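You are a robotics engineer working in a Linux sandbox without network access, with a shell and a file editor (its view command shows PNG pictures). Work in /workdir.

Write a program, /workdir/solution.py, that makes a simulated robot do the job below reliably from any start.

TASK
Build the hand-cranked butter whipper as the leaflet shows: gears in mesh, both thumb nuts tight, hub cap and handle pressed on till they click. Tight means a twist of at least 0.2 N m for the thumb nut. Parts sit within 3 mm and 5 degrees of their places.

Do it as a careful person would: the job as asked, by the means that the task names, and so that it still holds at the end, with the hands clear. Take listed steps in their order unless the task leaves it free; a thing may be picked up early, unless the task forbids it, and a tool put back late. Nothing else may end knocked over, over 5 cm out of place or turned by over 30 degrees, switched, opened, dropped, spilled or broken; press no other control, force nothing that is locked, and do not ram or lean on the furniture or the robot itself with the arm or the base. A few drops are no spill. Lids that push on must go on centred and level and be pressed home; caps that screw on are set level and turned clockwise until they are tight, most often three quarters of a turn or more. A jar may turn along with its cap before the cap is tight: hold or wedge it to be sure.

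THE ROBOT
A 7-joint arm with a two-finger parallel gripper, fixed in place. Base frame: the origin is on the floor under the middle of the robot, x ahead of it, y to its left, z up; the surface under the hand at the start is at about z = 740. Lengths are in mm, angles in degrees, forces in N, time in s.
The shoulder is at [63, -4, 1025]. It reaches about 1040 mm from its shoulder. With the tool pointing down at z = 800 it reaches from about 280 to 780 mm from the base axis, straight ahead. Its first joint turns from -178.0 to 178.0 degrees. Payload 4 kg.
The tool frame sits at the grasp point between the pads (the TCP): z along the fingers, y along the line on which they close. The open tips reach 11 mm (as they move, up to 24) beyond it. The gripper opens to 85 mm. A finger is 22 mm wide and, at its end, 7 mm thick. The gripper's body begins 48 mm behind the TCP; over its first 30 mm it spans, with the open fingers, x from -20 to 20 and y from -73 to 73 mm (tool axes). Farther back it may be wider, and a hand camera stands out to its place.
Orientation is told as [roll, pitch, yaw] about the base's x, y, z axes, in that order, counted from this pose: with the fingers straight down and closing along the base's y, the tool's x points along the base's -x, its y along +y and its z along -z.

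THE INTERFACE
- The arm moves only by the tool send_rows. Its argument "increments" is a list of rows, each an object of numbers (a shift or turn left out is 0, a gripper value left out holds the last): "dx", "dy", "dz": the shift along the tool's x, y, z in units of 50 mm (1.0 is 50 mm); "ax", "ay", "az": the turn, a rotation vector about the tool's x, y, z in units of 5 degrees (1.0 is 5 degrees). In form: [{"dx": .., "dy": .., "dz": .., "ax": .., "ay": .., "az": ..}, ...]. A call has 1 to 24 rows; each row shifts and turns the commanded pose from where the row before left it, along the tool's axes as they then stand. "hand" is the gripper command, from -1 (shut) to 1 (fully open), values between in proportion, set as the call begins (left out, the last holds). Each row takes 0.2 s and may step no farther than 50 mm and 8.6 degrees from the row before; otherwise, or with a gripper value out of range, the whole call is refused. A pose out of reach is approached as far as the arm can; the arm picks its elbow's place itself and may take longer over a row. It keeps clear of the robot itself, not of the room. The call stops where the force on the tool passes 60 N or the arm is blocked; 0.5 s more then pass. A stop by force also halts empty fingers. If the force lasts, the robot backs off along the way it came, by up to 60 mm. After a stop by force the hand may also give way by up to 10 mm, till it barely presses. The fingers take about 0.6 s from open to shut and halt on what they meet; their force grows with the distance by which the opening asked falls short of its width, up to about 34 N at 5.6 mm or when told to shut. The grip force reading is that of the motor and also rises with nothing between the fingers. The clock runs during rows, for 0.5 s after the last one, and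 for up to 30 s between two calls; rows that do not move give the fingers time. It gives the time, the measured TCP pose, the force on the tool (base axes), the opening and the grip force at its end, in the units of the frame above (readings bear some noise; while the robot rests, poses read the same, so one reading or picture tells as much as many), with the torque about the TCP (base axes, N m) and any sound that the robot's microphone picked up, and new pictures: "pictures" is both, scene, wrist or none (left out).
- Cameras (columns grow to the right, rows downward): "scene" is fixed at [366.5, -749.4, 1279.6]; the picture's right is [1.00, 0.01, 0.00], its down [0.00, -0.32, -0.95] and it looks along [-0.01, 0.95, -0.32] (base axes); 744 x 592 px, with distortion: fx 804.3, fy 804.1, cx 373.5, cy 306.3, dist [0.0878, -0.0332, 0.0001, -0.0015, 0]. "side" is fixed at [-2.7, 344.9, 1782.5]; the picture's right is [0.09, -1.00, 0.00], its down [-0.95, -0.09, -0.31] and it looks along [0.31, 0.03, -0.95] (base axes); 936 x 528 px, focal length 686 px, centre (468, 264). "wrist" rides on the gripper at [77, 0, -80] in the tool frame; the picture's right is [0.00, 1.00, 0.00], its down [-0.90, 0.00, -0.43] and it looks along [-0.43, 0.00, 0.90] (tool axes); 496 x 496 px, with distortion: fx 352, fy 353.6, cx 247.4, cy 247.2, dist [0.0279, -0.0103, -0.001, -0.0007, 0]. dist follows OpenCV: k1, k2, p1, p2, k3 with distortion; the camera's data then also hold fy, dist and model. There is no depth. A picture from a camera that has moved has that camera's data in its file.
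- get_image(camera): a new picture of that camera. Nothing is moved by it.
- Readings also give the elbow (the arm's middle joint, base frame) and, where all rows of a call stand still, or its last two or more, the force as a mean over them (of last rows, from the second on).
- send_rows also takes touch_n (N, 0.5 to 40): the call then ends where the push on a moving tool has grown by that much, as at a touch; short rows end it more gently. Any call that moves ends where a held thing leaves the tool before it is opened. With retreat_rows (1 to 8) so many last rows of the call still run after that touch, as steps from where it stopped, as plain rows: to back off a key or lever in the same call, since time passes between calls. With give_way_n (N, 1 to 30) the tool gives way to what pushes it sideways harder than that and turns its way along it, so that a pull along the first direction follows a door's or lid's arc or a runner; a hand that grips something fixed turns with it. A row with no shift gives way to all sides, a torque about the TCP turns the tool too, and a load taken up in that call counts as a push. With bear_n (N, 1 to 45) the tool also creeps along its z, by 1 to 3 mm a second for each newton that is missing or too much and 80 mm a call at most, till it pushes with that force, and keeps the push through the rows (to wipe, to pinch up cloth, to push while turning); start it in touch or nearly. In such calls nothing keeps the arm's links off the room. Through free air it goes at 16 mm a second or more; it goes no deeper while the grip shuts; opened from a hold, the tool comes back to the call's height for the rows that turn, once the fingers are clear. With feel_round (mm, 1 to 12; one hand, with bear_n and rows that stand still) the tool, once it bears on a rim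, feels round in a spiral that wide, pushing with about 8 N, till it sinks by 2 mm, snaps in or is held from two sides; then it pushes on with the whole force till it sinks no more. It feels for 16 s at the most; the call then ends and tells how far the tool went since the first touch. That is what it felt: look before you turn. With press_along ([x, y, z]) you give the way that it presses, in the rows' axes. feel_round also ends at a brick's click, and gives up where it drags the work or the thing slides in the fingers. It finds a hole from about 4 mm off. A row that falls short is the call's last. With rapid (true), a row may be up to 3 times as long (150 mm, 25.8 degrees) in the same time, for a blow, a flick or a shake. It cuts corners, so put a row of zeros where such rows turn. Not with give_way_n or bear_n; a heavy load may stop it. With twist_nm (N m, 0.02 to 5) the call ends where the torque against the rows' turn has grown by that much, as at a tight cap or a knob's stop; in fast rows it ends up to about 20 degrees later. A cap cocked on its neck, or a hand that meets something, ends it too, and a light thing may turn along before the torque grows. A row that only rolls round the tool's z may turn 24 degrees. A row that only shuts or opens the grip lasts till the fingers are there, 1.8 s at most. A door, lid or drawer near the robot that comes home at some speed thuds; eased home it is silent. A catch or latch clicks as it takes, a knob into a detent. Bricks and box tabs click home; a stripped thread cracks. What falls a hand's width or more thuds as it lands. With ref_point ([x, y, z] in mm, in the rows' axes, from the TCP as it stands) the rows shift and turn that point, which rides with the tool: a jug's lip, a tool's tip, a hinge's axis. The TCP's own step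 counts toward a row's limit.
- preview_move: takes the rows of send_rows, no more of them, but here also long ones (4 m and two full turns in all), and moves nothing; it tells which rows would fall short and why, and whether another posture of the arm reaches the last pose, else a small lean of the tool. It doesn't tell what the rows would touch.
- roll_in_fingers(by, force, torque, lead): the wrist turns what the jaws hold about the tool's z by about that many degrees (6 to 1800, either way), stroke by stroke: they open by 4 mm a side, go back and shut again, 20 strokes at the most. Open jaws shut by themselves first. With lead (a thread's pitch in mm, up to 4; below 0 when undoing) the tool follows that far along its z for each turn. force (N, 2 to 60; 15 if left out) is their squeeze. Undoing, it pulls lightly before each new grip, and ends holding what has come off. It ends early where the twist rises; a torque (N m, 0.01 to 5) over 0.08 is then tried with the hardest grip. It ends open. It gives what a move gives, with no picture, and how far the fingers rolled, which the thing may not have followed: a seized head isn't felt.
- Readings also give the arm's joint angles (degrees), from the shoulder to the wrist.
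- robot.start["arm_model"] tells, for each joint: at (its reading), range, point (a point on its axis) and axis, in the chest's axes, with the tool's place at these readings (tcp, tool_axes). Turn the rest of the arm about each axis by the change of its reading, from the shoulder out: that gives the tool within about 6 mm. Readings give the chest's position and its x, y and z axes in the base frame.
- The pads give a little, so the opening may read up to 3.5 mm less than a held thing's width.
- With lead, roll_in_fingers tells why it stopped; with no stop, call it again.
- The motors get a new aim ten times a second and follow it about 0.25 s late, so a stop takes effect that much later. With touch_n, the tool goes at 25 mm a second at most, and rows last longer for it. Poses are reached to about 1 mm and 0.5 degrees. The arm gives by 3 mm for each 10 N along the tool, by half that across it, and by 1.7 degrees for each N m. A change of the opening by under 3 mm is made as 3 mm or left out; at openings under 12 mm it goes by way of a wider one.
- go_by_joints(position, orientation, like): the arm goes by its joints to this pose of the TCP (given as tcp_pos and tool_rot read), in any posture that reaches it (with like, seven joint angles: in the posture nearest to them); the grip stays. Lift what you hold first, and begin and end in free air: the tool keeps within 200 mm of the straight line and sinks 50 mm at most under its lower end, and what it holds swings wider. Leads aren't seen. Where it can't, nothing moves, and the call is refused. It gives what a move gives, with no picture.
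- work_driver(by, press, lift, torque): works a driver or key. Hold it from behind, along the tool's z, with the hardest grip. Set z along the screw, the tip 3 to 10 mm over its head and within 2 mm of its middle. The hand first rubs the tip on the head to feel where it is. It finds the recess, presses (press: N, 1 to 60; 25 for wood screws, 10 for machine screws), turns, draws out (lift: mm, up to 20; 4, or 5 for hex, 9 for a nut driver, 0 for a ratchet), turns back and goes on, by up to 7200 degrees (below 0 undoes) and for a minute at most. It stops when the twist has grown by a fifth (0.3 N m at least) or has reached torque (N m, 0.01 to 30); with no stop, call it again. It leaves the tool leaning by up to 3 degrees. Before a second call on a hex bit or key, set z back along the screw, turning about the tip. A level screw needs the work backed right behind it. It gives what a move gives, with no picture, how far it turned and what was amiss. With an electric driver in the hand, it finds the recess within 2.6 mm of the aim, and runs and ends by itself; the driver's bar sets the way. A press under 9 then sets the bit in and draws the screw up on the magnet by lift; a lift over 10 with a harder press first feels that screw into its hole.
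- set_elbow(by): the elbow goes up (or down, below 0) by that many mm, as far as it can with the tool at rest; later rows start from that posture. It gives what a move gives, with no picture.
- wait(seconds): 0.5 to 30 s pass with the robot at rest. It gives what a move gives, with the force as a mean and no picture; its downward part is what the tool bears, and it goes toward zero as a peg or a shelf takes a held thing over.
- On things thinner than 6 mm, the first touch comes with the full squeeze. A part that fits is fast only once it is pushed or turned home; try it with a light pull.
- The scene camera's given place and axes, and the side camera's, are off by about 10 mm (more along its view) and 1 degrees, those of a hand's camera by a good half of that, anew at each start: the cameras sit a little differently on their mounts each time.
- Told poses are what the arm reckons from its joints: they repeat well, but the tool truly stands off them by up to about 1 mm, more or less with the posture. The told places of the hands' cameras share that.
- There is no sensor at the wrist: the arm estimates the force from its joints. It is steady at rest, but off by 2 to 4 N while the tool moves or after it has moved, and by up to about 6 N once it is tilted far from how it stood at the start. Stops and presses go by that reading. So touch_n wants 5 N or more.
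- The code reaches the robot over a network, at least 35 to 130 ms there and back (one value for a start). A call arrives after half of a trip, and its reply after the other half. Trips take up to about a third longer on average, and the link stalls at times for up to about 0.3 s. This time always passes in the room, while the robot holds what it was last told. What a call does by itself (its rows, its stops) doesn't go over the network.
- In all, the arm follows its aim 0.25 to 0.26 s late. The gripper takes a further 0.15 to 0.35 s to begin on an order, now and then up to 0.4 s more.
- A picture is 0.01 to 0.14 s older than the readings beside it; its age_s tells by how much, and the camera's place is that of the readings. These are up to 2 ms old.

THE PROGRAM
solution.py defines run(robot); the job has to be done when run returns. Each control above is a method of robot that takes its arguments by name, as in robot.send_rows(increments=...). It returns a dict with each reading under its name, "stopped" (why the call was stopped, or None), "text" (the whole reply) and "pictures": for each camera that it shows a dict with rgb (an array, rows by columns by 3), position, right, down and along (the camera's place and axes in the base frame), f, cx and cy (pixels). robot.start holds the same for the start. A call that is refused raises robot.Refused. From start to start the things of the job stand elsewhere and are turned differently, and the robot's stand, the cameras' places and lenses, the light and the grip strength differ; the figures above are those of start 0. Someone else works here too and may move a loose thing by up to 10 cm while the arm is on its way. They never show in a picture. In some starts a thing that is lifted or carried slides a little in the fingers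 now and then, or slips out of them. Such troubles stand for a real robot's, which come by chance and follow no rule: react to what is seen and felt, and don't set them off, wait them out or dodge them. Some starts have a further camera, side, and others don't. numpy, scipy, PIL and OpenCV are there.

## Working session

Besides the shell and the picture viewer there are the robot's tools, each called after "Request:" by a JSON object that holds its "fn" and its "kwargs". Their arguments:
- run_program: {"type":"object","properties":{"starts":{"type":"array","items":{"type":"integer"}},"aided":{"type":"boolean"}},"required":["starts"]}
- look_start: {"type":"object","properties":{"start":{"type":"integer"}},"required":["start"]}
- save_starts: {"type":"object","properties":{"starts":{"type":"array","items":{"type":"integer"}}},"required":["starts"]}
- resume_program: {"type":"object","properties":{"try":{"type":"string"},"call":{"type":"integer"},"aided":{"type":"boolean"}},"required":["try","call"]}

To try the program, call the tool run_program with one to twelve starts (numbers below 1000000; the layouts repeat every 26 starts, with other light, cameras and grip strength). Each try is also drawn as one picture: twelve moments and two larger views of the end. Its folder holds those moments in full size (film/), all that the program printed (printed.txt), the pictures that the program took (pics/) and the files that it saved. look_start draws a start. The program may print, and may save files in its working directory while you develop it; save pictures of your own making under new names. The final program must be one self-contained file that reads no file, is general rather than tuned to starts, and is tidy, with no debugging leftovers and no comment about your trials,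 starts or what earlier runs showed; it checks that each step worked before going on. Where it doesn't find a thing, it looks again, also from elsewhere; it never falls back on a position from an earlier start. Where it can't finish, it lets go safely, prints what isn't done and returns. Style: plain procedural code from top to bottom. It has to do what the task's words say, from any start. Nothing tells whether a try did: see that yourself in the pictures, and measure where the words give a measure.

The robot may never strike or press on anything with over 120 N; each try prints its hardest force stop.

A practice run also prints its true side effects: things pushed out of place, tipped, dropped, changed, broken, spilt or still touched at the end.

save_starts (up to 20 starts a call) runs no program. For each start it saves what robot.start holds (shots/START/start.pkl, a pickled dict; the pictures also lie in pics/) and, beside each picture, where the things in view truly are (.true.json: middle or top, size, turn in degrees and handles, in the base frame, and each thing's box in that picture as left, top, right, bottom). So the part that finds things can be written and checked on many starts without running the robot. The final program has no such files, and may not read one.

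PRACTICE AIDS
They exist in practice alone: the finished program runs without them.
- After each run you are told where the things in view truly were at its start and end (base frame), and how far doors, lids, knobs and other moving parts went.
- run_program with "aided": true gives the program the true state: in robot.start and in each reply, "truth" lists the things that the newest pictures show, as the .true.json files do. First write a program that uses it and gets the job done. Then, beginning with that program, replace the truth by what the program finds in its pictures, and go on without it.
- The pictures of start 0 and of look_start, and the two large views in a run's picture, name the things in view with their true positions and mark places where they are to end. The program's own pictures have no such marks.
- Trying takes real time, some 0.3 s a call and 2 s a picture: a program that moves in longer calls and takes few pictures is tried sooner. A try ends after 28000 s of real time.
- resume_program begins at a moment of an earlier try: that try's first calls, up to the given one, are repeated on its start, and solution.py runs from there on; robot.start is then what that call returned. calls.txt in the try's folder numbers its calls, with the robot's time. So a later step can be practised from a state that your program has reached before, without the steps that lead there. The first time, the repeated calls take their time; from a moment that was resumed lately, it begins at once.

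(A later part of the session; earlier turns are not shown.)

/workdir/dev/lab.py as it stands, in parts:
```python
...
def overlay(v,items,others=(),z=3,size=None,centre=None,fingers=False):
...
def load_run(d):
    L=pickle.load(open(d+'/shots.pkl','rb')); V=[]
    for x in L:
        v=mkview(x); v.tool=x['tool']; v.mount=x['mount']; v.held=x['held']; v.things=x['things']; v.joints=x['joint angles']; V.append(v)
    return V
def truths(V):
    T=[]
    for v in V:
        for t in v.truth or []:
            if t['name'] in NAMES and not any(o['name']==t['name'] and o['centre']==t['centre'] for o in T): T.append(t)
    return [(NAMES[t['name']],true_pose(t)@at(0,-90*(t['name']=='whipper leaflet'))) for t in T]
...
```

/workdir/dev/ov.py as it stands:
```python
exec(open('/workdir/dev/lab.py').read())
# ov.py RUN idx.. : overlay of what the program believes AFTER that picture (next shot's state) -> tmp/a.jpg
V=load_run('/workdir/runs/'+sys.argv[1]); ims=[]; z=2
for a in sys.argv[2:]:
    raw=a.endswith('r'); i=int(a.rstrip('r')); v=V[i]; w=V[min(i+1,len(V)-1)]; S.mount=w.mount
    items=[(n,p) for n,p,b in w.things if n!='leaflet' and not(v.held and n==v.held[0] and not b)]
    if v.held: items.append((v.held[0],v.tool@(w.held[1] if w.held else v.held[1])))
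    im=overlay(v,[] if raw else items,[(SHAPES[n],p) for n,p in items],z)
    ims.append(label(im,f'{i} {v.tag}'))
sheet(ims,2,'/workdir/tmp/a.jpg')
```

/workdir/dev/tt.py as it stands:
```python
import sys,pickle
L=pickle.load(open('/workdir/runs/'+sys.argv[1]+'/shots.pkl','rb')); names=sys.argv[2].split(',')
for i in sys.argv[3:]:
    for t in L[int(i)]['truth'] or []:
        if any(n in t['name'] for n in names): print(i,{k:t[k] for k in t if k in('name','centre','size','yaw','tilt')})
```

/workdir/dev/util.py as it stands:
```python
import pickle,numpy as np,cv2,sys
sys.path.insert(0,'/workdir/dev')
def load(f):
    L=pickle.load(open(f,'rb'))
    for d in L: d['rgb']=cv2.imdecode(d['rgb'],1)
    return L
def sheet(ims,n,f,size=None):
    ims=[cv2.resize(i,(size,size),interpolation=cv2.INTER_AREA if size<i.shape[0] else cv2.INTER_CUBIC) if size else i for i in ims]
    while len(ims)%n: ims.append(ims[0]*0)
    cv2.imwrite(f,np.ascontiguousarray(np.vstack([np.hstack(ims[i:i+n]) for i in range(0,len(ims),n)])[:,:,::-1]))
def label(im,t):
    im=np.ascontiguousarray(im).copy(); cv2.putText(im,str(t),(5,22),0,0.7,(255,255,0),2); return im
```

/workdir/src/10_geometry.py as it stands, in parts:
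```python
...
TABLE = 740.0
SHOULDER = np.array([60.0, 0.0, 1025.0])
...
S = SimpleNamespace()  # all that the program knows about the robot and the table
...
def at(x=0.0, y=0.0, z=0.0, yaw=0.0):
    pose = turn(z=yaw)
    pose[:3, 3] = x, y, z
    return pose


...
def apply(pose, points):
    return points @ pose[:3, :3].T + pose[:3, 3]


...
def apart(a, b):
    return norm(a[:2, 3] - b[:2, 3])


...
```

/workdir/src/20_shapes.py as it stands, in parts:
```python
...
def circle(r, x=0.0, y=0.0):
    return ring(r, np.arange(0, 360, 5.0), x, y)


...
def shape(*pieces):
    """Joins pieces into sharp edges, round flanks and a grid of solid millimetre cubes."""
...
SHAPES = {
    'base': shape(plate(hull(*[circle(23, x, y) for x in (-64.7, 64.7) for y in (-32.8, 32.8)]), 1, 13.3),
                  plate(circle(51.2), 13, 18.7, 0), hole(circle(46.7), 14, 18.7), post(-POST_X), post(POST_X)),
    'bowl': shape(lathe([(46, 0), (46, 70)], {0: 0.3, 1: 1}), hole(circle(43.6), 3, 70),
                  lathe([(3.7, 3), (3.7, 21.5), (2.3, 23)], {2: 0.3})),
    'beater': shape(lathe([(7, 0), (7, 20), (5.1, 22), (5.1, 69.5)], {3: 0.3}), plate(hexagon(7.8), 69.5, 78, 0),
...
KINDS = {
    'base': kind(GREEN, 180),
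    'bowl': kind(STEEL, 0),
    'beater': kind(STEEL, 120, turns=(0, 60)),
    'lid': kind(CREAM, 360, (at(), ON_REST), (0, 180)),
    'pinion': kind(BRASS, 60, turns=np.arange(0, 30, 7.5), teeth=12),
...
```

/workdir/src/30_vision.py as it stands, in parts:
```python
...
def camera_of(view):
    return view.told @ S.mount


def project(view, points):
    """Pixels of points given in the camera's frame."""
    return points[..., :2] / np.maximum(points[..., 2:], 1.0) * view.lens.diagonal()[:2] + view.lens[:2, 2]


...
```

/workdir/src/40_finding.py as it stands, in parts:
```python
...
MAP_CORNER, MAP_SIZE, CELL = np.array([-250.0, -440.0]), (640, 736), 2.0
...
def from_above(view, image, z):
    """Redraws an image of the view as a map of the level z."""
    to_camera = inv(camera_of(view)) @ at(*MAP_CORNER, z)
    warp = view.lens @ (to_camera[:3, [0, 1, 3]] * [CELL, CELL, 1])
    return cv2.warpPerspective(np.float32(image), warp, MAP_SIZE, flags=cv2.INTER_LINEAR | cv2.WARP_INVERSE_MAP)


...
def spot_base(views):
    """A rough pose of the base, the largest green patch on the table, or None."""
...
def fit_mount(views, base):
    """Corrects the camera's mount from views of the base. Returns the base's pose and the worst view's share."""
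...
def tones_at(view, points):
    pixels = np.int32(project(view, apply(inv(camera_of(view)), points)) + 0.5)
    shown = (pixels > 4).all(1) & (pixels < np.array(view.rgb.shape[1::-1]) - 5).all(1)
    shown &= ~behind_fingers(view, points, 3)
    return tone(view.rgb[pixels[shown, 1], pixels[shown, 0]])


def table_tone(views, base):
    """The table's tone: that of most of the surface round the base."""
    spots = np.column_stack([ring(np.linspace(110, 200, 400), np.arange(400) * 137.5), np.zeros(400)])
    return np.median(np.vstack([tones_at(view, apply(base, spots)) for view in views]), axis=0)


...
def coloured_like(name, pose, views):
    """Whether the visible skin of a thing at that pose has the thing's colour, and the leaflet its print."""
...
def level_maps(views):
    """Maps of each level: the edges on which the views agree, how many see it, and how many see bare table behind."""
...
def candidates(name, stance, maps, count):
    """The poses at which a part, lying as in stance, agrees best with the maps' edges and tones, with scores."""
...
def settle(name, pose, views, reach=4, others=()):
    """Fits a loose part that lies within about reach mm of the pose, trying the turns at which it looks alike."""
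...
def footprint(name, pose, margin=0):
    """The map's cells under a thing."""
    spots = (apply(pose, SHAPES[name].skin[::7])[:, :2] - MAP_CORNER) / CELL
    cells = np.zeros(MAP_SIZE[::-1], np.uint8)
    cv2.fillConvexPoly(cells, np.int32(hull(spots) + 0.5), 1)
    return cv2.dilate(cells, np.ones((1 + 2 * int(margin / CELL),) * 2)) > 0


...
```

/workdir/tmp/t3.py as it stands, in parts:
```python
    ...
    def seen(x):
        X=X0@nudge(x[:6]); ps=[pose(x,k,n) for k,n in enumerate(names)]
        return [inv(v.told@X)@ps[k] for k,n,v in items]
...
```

```bash
cd /workdir && for s in 63 76 77 73; do echo "=== $s"; grep -n -i -E "survey|calib|crank|TROUBLE|STOPPED" runs/030_start$s/log.txt | cut -c1-220 | head -24; done; for s in 63 76 77; do python dev/tt.py 030_start$s crank 0 1 2 3 4 5 6 7 8 9 10 11 12 13 | head -2; done
```

```text
=== 63
1:20 calibration 0.5 [-2.7 -5.5 -4.1] [-0.  -0.1  0.3]
2:20 survey, missing []
165:276 ==== STEP 11 crank clock 677.6
166:276 crank plan 45.3 [-75.1 859.7 812.1] lean 40.0 rolls 58.02 120.52
167:278   confirm crank 76 0.09 [1.4 1.  0. ] -0.01
168:278 TROUBLE crank it is no longer where it was
170:284 found again crank [-85.9 855.4 740. ] from [-83.2 869.2 740. ]
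171:284 crank plan 44.84 [-77.1 846.5 812.1] lean 40.0 rolls 63.97 120.5
172:285   confirm crank 81 0.06 [4.5 3.5 0. ] -3.8
173:285 TROUBLE crank it is no longer where it was
175:291 found again crank [701.8 667.5 740. ] from [-85.9 855.4 740. ]
178:291 crank plan 284.06 [691.3 660.8 812.1] lean 40.0 rolls -26.21 120.51
179:292    STOPPED stopped in row 20: the force on the tool passed its limit at 60 N (the readings are from after the stop); the 
180:292 TROUBLE crank stopped in row 20: the force on the tool passed its limit at 60 N (the readings are from after the stop); the commanded pose is now the measured one
184:293 crank plan 284.06 [691.3 660.8 812.1] lean 40.0 rolls -26.21 120.5
185:294    STOPPED stopped in row 18: the force on the tool passed its limit at 79 N (the readings are from after the stop); the 
186:294 TROUBLE crank stopped in row 18: the force on the tool passed its limit at 79 N (the readings are from after the stop); the commanded pose is now the measured one
190:297 crank plan 284.06 [691.3 660.8 812.1] lean 40.0 rolls -26.21 120.54
191:298    STOPPED stopped in row 18: the force on the tool passed its limit at 71 N (the readings are from after the stop); the 
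192:298 TROUBLE crank stopped in row 18: the force on the tool passed its limit at 71 N (the readings are from after the stop); the commanded pose is now the measured one
196:301 crank plan 284.06 [691.3 660.8 812.1] lean 40.0 rolls -26.21 120.53
197:302    STOPPED stopped in row 18: the force on the tool passed its limit at 73 N (the readings are from after the stop); the 
198:302 TROUBLE crank stopped in row 18: the force on the tool passed its limit at 73 N (the readings are from after the stop); the commanded pose is now the measured one
=== 76
1:20 calibration 0.48 [ 2.1 -4.3  6.6] [-0.2 -0.3  0.5]
2:20 survey, missing []
62:77 TROUBLE red gear it is no longer where it was
175:297 ==== STEP 11 crank clock 726.9
176:297 crank plan 42.61 [-46.7 855.5 812.1] lean 40.0 rolls 60.99 -102.16
177:299   confirm crank 82 0.04 [-0.   0.5  0. ] 1.08
178:299 TROUBLE crank it is no longer where it was
180:306 found again crank [-22.2 820.5 740. ] from [-54.7 865.  740. ]
183:306 crank plan 64.98 [-15.  814.4 812.8] lean 32.0 rolls 64.66 138.39
184:307   confirm crank 87 0.04 [ 1.6 -4.2  0. ] -0.57
185:307 TROUBLE crank it is no longer where it was
187:313 found again crank [-22.7 820.5 740. ] from [-22.2 820.5 740. ]
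190:313 crank plan 64.69 [-15.6 814.3 812.8] lean 32.0 rolls 64.44 138.39
191:314   confirm crank 92 0.05 [ 0.  -5.5  0. ] -2.34
192:314 TROUBLE crank it is no longer where it was
194:320 found again crank [-22.2 820.6 740. ] from [-22.7 820.5 740. ]
197:320 crank plan 64.95 [-15.  814.4 812.8] lean 32.0 rolls 64.6 138.39
198:321   confirm crank 97 0.04 [ 1.6 -4.7  0. ] -0.13
199:321 TROUBLE crank it is no longer where it was
201:327 found again crank [-22.2 820.5 740. ] from [-22.2 820.6 740. ]
204:327 crank plan 64.9 [-15.  814.4 812.8] lean 32.0 rolls 64.61 138.39
205:328   confirm crank 102 0.04 [ 1.4 -4.4  0. ] -1.3
206:328 TROUBLE crank it is no longer where it was
208:334 found again crank [-22.1 820.4 740. ] from [-22.2 820.5 740. ]
=== 77
1:20 calibration 0.5 [-0.4  1.9 -3.9] [-0.  -0.2  0.1]
2:20 survey, missing ['crank']
3:34 survey, missing ['crank']
4:48 survey, missing ['crank']
58:96 TROUBLE blue gear it is no longer where it was
63:103 TROUBLE blue gear it is no longer where it was
68:110 TROUBLE blue gear it is no longer where it was
73:117 TROUBLE blue gear it is no longer where it was
78:124 TROUBLE blue gear it is no longer where it was
83:131 TROUBLE blue gear it is no longer where it was
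=== 73
1:20 calibration 0.57 [ 0.9 -2.8  8.3] [ 0.5  0.7 -0.2]
2:20 survey, missing []
41:59 TROUBLE pinion it is no longer where it was
175:307 ==== STEP 11 crank clock 697.9
176:307 crank plan 40.93 [501.9 256.2 812.6] lean 32.0 rolls 133.26 103.13
177:308   confirm crank 81 0.72 [-0.7  0.2  0.5] -0.21
180:314    STOPPED stopped in row 6: the held thing left the tool; the commanded pose is now the measured one
182:314 TROUBLE crank it slipped out of the fingers
185:318 found again crank [867.8  58.  740. ] from [505.6 264.1 775.1]
188:318 crank plan 262.86 [865.   58.5 812.8] lean 16.0 rolls -14.73 82.26
189:319   confirm crank 88 0.1 [-2.3 -0.8  0. ] 1.4
190:319 TROUBLE crank it is no longer where it was
192:325 found again crank [ 891.8 -371.8  740. ] from [867.8  58.  740. ]
193:325 crank plan 43.27 [ 882.  -364.1  812.1] lean 40.0 rolls -30.09 113.42
194:326    STOPPED stopped in row 24: the force on the tool passed its limit at 69 N (the readings are from after the stop); the 
195:326 TROUBLE crank stopped in row 24: the force on the tool passed its limit at 69 N (the readings are from after the stop); the commanded pose is now the measured one
197:329 crank plan 43.26 [ 882.  -364.1  812.1] lean 40.0 rolls -30.09 113.39
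198:331    STOPPED stopped in row 3: the force on the tool passed its limit at 72 N (the readings are from after the stop); the c
199:331 TROUBLE crank stopped in row 3: the force on the tool passed its limit at 72 N (the readings are from after the stop); the commanded pose is now the measured one
201:334 crank plan 43.26 [ 882.  -364.1  812.1] lean 40.0 rolls -30.09 113.39
202:335    STOPPED stopped in row 24: the arm was blocked (hand on something outside); the commanded pose is now the measured one
203:335 TROUBLE crank stopped in row 24: the arm was blocked (hand on something outside); the commanded pose is now the measured one
205:338 crank plan 43.26 [ 882.  -364.1  812.1] lean 40.0 rolls -30.09 113.37
206:339    STOPPED stopped in row 24: the arm was blocked (hand on something outside); the commanded pose is now the measured one
0 {'name': 'red crank gear', 'centre': [482.0, 373.0, 767.0], 'size': [59.0, 59.0, 54.0], 'yaw': 99.0, 'tilt': 0}
0 {'name': 'crank arm', 'centre': [179.0, 606.0, 753.0], 'size': [71.0, 28.0, 26.0], 'yaw': -23.0, 'tilt': 0}
0 {'name': 'red crank gear', 'centre': [619.0, 440.0, 767.0], 'size': [59.0, 59.0, 54.0], 'yaw': -20.0, 'tilt': 0}
0 {'name': 'crank arm', 'centre': [299.0, 756.0, 753.0], 'size': [71.0, 28.0, 26.0], 'yaw': 33.0, 'tilt': 0}
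0 {'name': 'red crank gear', 'centre': [690.0, 357.0, 767.0], 'size': [59.0, 59.0, 54.0], 'yaw': 107.0, 'tilt': 0}
0 {'name': 'crank arm', 'centre': [355.0, 762.0, 753.0], 'size': [71.0, 28.0, 26.0], 'yaw': 73.0, 'tilt': 0}
```

```bash
cd /workdir && cat > tmp/s9.py <<'E'
exec(open('/workdir/dev/lab.py').read())
f,name=sys.argv[1:3]
A=load_run(f); V=A[:14]; T=truths(A[:19])
S.mount=np.eye(4); S.calibrated=False; S.things=[]
base,sh=fit_mount(A[14:19],spot_base(A[14:19])); S.calibrated=True
S.table_tone=table_tone(V,base)
maps=level_maps(V); P=[p for n,p in T if n==name]
for p,sc in candidates(name,KINDS[name].stances[0],maps,12):
    W=[v for v in V if len(tones_at(v,apply(p,SHAPES[name].skin[::200])))]
    q,s=settle(name,p,W); print(p[:2,3],round(sc,2),len(W),coloured_like(name,p,W),round(s,2),round(min(apart(q,t) for t in P),1))
p=P[0]; W=[v for v in V if len(tones_at(v,apply(p,SHAPES[name].skin[::200])))]
for v in W: print(np.median(tones_at(v,apply(p,SHAPES[name].skin[::20])),0)-S.table_tone, round(settle(name,p,[v])[1],2))
sheet([overlay(v,[],z=4,size=240,centre=project(v,apply(inv(camera_of(v)),(p@at(22))[:3,3]))) for v in W],8,'tmp/a.jpg')
E
for s in 63 76 77; do python tmp/s9.py runs/030_start$s crank; cp tmp/a.jpg tmp/a$s.jpg; done; python -c "
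import cv2,numpy as np
I=[cv2.imread(f'tmp/a{s}.jpg') for s in (63,76,77)]; w=max(i.shape[1] for i in I)
cv2.imwrite('tmp/a.jpg',np.vstack([np.pad(i,((0,0),(0,w-i.shape[1]),(0,0))) for i in I]))"
```

```text
[-84.42 870.61] 0.61 1 True 0.37 351.2
[ 680.17 -373.28] 0.57 3 True 0.08 1116.2
[ 290.4  -142.66] 0.54 2 True 0.16 767.3
[-66.82 852.26] 0.54 1 False 0.34 326.3
[ 307.64 -117.96] 0.54 2 True 0.19 746.0
[ 15.62 260.06] 0.53 2 True 0.21 384.5
[ 44.19 304.42] 0.53 2 True 0.2 329.4
[ 694.4  -384.66] 0.53 3 False 0.09 1133.4
[ 881.58 -325.39] 0.49 2 True 0.13 1185.5
[ 325.98 -111.16] 0.49 2 True 0.2 748.1
[ 694.15 -360.55] 0.49 3 True 0.03 1114.3
[ 895.58 -337.39] 0.47 2 True 0.2 1204.8
[ 0.06 -0.03 -0.11] 0.76
[-0.26 -0.02 -0.09] 0.57
[-0.3  -0.02 -0.1 ] 0.65
[-0.41  0.04  0.06] 0.38
[-0.21  0.06  0.09] 0.49
[-56.42 864.61] 0.71 1 True 0.4 356.4
[ 374.69 -318.2 ] 0.65 2 True 0.15 1065.0
[ 353.85 -325.07] 0.64 1 True 0.19 1071.2
[-74.15 848.93] 0.61 1 True 0.3 368.4
[ 387.85 -331.07] 0.57 1 True 0.19 1079.4
[-11.6  821.34] 0.56 1 True 0.35 303.1
[ 680.7  -388.37] 0.56 3 False 0.11 1204.1
[ 691.57 -365.54] 0.56 3 True 0.07 1184.3
[ 367.85 -339.07] 0.56 1 True 0.25 1086.9
[ 393.18 -335.74] 0.54 2 True 0.11 1085.5
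[  2.4  807.34] 0.54 1 True 0.35 284.7
[-37.6  847.34] 0.54 1 True 0.3 334.7
[-0.27 -0.03 -0.05] 0.66
[-0.37  0.01  0.02] 0.61
[-0.44  0.08  0.15] 0.5
[ 407.78 -361.15] 0.74 2 True 0.2 1104.0
[ 390.69 -314.2 ] 0.67 2 True 0.18 1055.6
[ 434.7  -358.37] 0.6 2 True 0.2 1102.5
[ 684.7  -370.37] 0.59 3 True 0.1 1161.2
[ 54.37 309.4 ] 0.58 2 True 0.21 524.0
[ 362.31 -318.92] 0.58 2 True 0.17 1057.7
[ 700.4  -350.66] 0.58 3 False 0.1 1147.7
[ 606.7  -292.37] 0.57 5 False 0.13 1066.3
[ 391.85 -341.07] 0.57 1 True 0.2 1084.6
[ 18.36 311.87] 0.57 1 True 0.23 540.4
[913.05 308.03] 0.57 3 True 0.13 711.9
[ 375.95 -328.  ] 0.56 2 True 0.07 1068.1
[-0.38  0.04  0.02] 0.55
[-0.44  0.1   0.16] 0.4
[-0.42  0.13  0.23] 0.56
```

View /workdir/tmp/a.jpg

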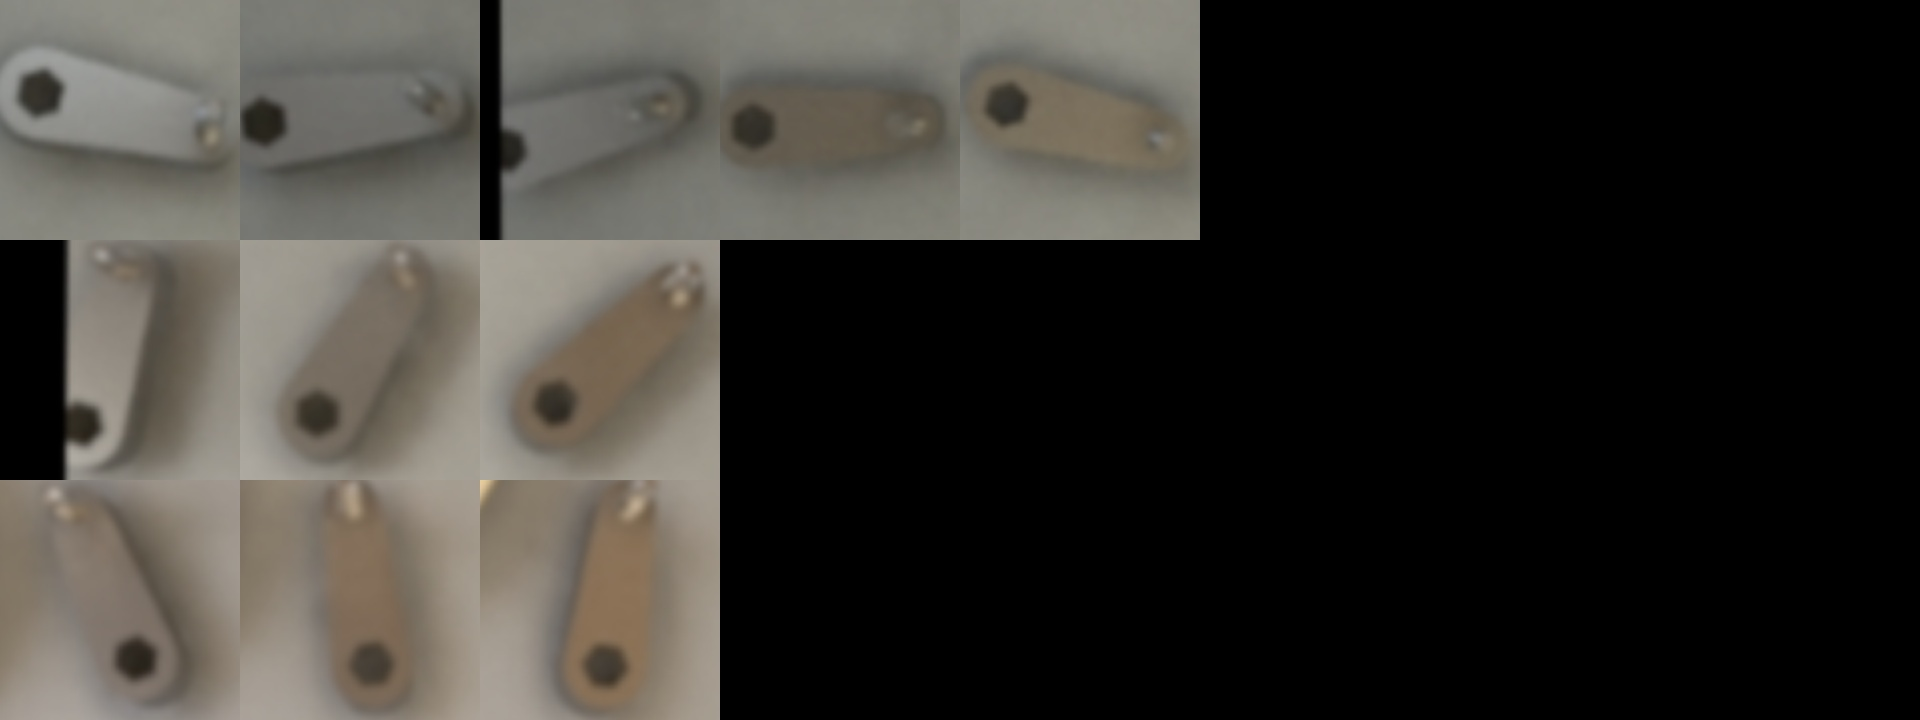

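```bash
cd /workdir && cat > tmp/s10.py <<'E'
exec(open('/workdir/dev/lab.py').read())
ims=[]
for f in sys.argv[1:]:
    A=load_run(f); V=A[:14]; T=truths(A[:19])
    S.mount=A[19].mount; S.calibrated=True; S.things=[]
    base=[p for n,p,b in A[19].things if n=='base'][0]
    S.table_tone=table_tone(V,base)
    maps=level_maps(V)
    im=sum(from_above(v,v.rgb*v.clear[...,None],TABLE) for v in V)/np.maximum(maps.seen[0],.01)[...,None]; im=np.ascontiguousarray(im.clip(0,255).astype(np.uint8))
    for n,p in T:
        if n=='crank': cv2.drawContours(im,cv2.findContours(np.uint8(footprint(n,p,10)),0,1)[0],-1,(255,255,0),1)
    for r in (400,800): cv2.circle(im,tuple(np.int32((SHOULDER[:2]-MAP_CORNER)/2).tolist()),r//2,(255,0,0),1)
    ims.append(label(im[::-1].copy(),f[-2:]))
sheet(ims,3,'tmp/b.jpg')
E
python tmp/s10.py runs/030_start{63,76,77}
```

```text
(no output)
```

View /workdir/tmp/b.jpg

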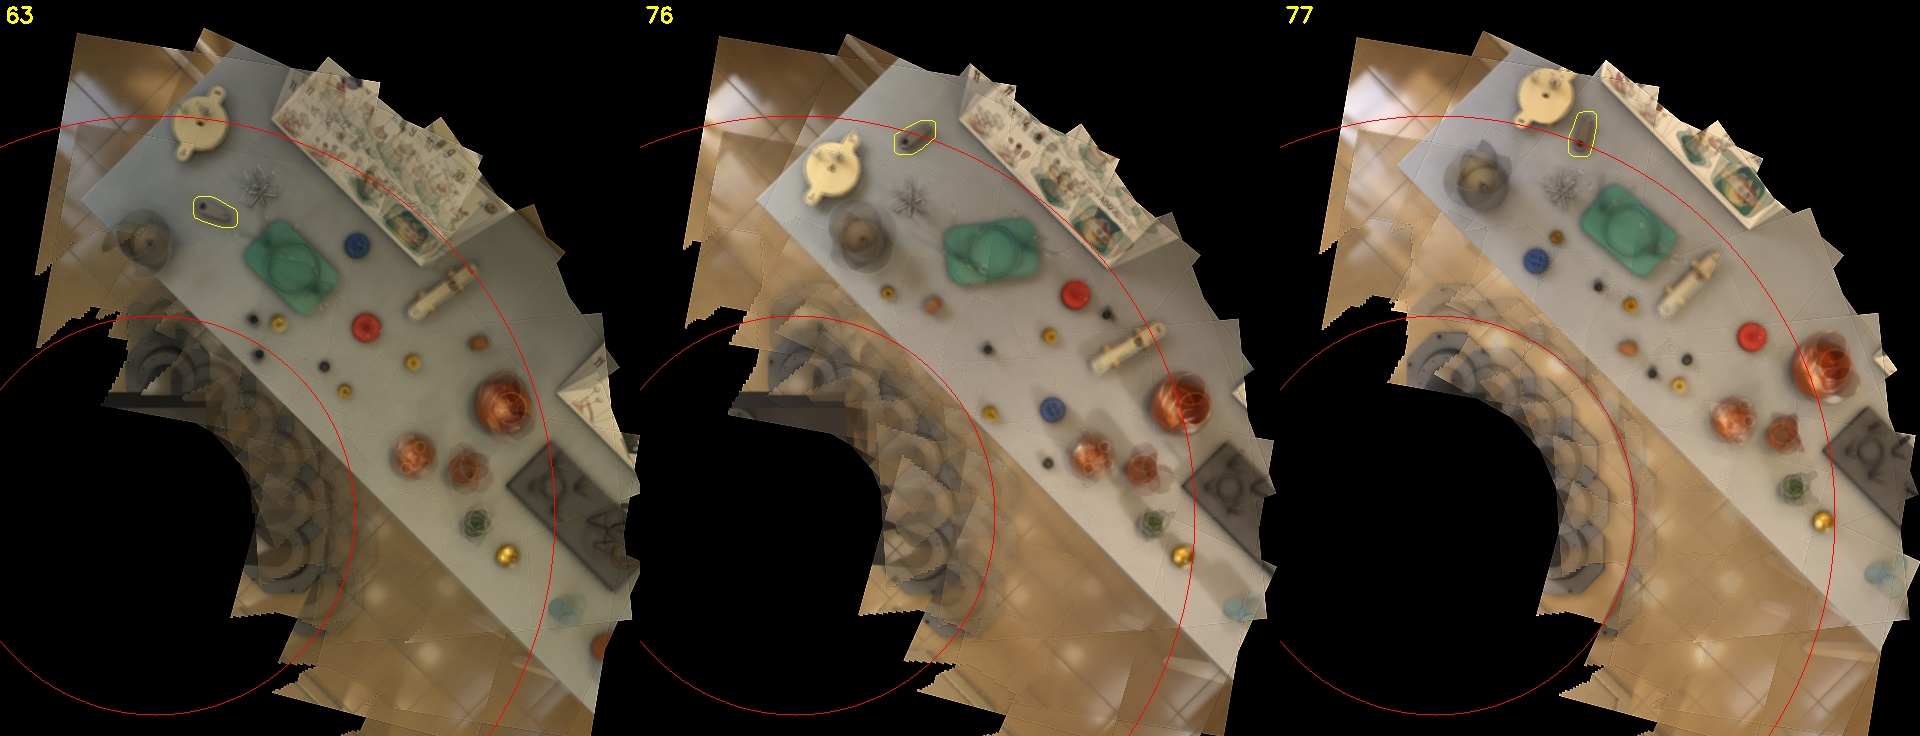

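```bash
cd /workdir && sed -n 173,186p runs/030_start73/log.txt | cut -c1-200; sed -n 306,318p runs/030_start73/calls.txt | cut -c1-250; cat runs/030_start73/printed.txt | tail -30 | cut -c1-300; python dev/tt.py 030_start73 crank\ arm,hub\ cap 80 81 82 83 84 85 86 87; grep -n -B6 -A3 "slipped" runs/030_start64/log.txt | cut -c1-200
```

```text
307   whipper 80 0.68 [-0.1 -0.3  0. ] 0.01
307   nut down 2 2374.17 [0.  0.1 0.1]
307 ==== STEP 11 crank clock 697.9
307 crank plan 40.93 [501.9 256.2 812.6] lean 32.0 rolls 133.26 103.13
308   confirm crank 81 0.72 [-0.7  0.2  0.5] -0.21
311   around 82 left 0.72 0.69 [ 0.1 -0.1  0. ] [0.1 0.8 1.1]
313   grip 83 0.85 [ 0.1  0.2 -0.1] [ 0.  -0.   0.4] gap 28.1
314    STOPPED stopped in row 6: the held thing left the tool; the commanded pose is now the measured one
314    heard thud
314 TROUBLE crank it slipped out of the fingers
315    heard thud
315   whipper 84 0.73 [-0.1  0.1  0. ] 0.0
318 found again crank [867.8  58.  740. ] from [505.6 264.1 775.1]
318   stopover [456. 458.] 80.73
306 695.1 s send_rows
307 697.9 s send_rows
308 701.5 s send_rows
309 702.5 s send_rows
310 705.3 s send_rows
311 706.3 s send_rows
312 707.5 s send_rows
313 708.8 s send_rows
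314 710.7 s send_rows
315 713.0 s send_rows
316 715.0 s send_rows
317 716.4 s send_rows
318 717.8 s send_rows
pinion: it is no longer where it was
crank: it slipped out of the fingers
crank: it is no longer where it was
crank: stopped in row 24: the force on the tool passed its limit at 69 N (the readings are from after the stop); the commanded pose is now the measured one
crank: stopped in row 3: the force on the tool passed its limit at 72 N (the readings are from after the stop); the commanded pose is now the measured one
crank: stopped in row 24: the arm was blocked (hand on something outside); the commanded pose is now the measured one
crank: stopped in row 24: the arm was blocked (hand on something outside); the commanded pose is now the measured one
Stopped (no way with the crank). Not done: crank, cap, handle
calls 341 pics 96 real 2524 clock 806.3
80 {'name': 'crank arm', 'centre': [495.0, 246.0, 753.0], 'size': [71.0, 28.0, 26.0], 'yaw': -124.0, 'tilt': 0}
80 {'name': 'black hub cap', 'centre': [427.0, 275.0, 746.0], 'size': [20.0, 20.0, 13.0], 'yaw': -46.0, 'tilt': 0}
81 {'name': 'crank arm', 'centre': [495.0, 246.0, 753.0], 'size': [71.0, 28.0, 26.0], 'yaw': -124.0, 'tilt': 0}
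81 {'name': 'black hub cap', 'centre': [427.0, 275.0, 746.0], 'size': [20.0, 20.0, 13.0], 'yaw': -46.0, 'tilt': 0}
82 {'name': 'crank arm', 'centre': [495.0, 246.0, 753.0], 'size': [71.0, 28.0, 26.0], 'yaw': -124.0, 'tilt': 0}
82 {'name': 'black hub cap', 'centre': [427.0, 275.0, 746.0], 'size': [20.0, 20.0, 13.0], 'yaw': -46.0, 'tilt': 0}
83 {'name': 'crank arm', 'centre': [494.0, 246.0, 788.0], 'size': [71.0, 28.0, 26.0], 'yaw': -123.0, 'tilt': 0}
83 {'name': 'black hub cap', 'centre': [427.0, 275.0, 746.0], 'size': [20.0, 20.0, 13.0], 'yaw': -46.0, 'tilt': 0}
84 {'name': 'crank arm', 'centre': [11.0, 193.0, 59.0], 'size': [71.0, 28.0, 26.0], 'yaw': 22.0, 'tilt': 0}
84 {'name': 'black hub cap', 'centre': [385.0, 334.0, 746.0], 'size': [20.0, 20.0, 13.0], 'yaw': 28.0, 'tilt': 0}
85 {'name': 'crank arm', 'centre': [11.0, 193.0, 59.0], 'size': [71.0, 28.0, 26.0], 'yaw': 22.0, 'tilt': 0}
85 {'name': 'black hub cap', 'centre': [385.0, 334.0, 746.0], 'size': [20.0, 20.0, 13.0], 'yaw': 28.0, 'tilt': 0}
86 {'name': 'crank arm', 'centre': [11.0, 193.0, 59.0], 'size': [71.0, 28.0, 26.0], 'yaw': 22.0, 'tilt': 0}
86 {'name': 'black hub cap', 'centre': [385.0, 334.0, 746.0], 'size': [20.0, 20.0, 13.0], 'yaw': 28.0, 'tilt': 0}
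87 {'name': 'crank arm', 'centre': [11.0, 193.0, 59.0], 'size': [71.0, 28.0, 26.0], 'yaw': 22.0, 'tilt': 0}
87 {'name': 'black hub cap', 'centre': [385.0, 334.0, 746.0], 'size': [20.0, 20.0, 13.0], 'yaw': 28.0, 'tilt': 0}
129-195   nut down 2 2224.88 [-0.   0.1 -0.3]
130-195 ==== STEP 10 nut clock 489.7
131-195 nut plan 7.17 [733.1 111.7 811.5] lean 0.0 rolls -54.42 -0.15
132-196   confirm nut 70 0.75 [-0.3 -0.5  0.1] 0.0
133-199   around 71 left 0.55 0.67 [0.1 0.8 0.1] [1.  0.9 0.8]
134-201    STOPPED stopped in row 4: the held thing left the tool; the commanded pose is now the measured one
135:201 TROUBLE nut it slipped out of the fingers
136-204   whipper 72 0.73 [0.3 0.1 0. ] -0.05
137-207 found again nut [728.  100.7 739.9] from [732.8 111.2 740. ]
138-207 nut plan 5.99 [728.  100.7 811.6] lean 0.0 rolls -8.57 -0.13
```

```bash
cd /workdir && python dev/ov.py 030_start73 81 82 83r 83 && python - <<'E'
import cv2
i=cv2.imread('/workdir/tmp/a.jpg'); cv2.imwrite('/workdir/tmp/a.jpg',cv2.resize(i,None,fx=.7,fy=.7,interpolation=cv2.INTER_AREA))
E
```

```text
(no output)
```

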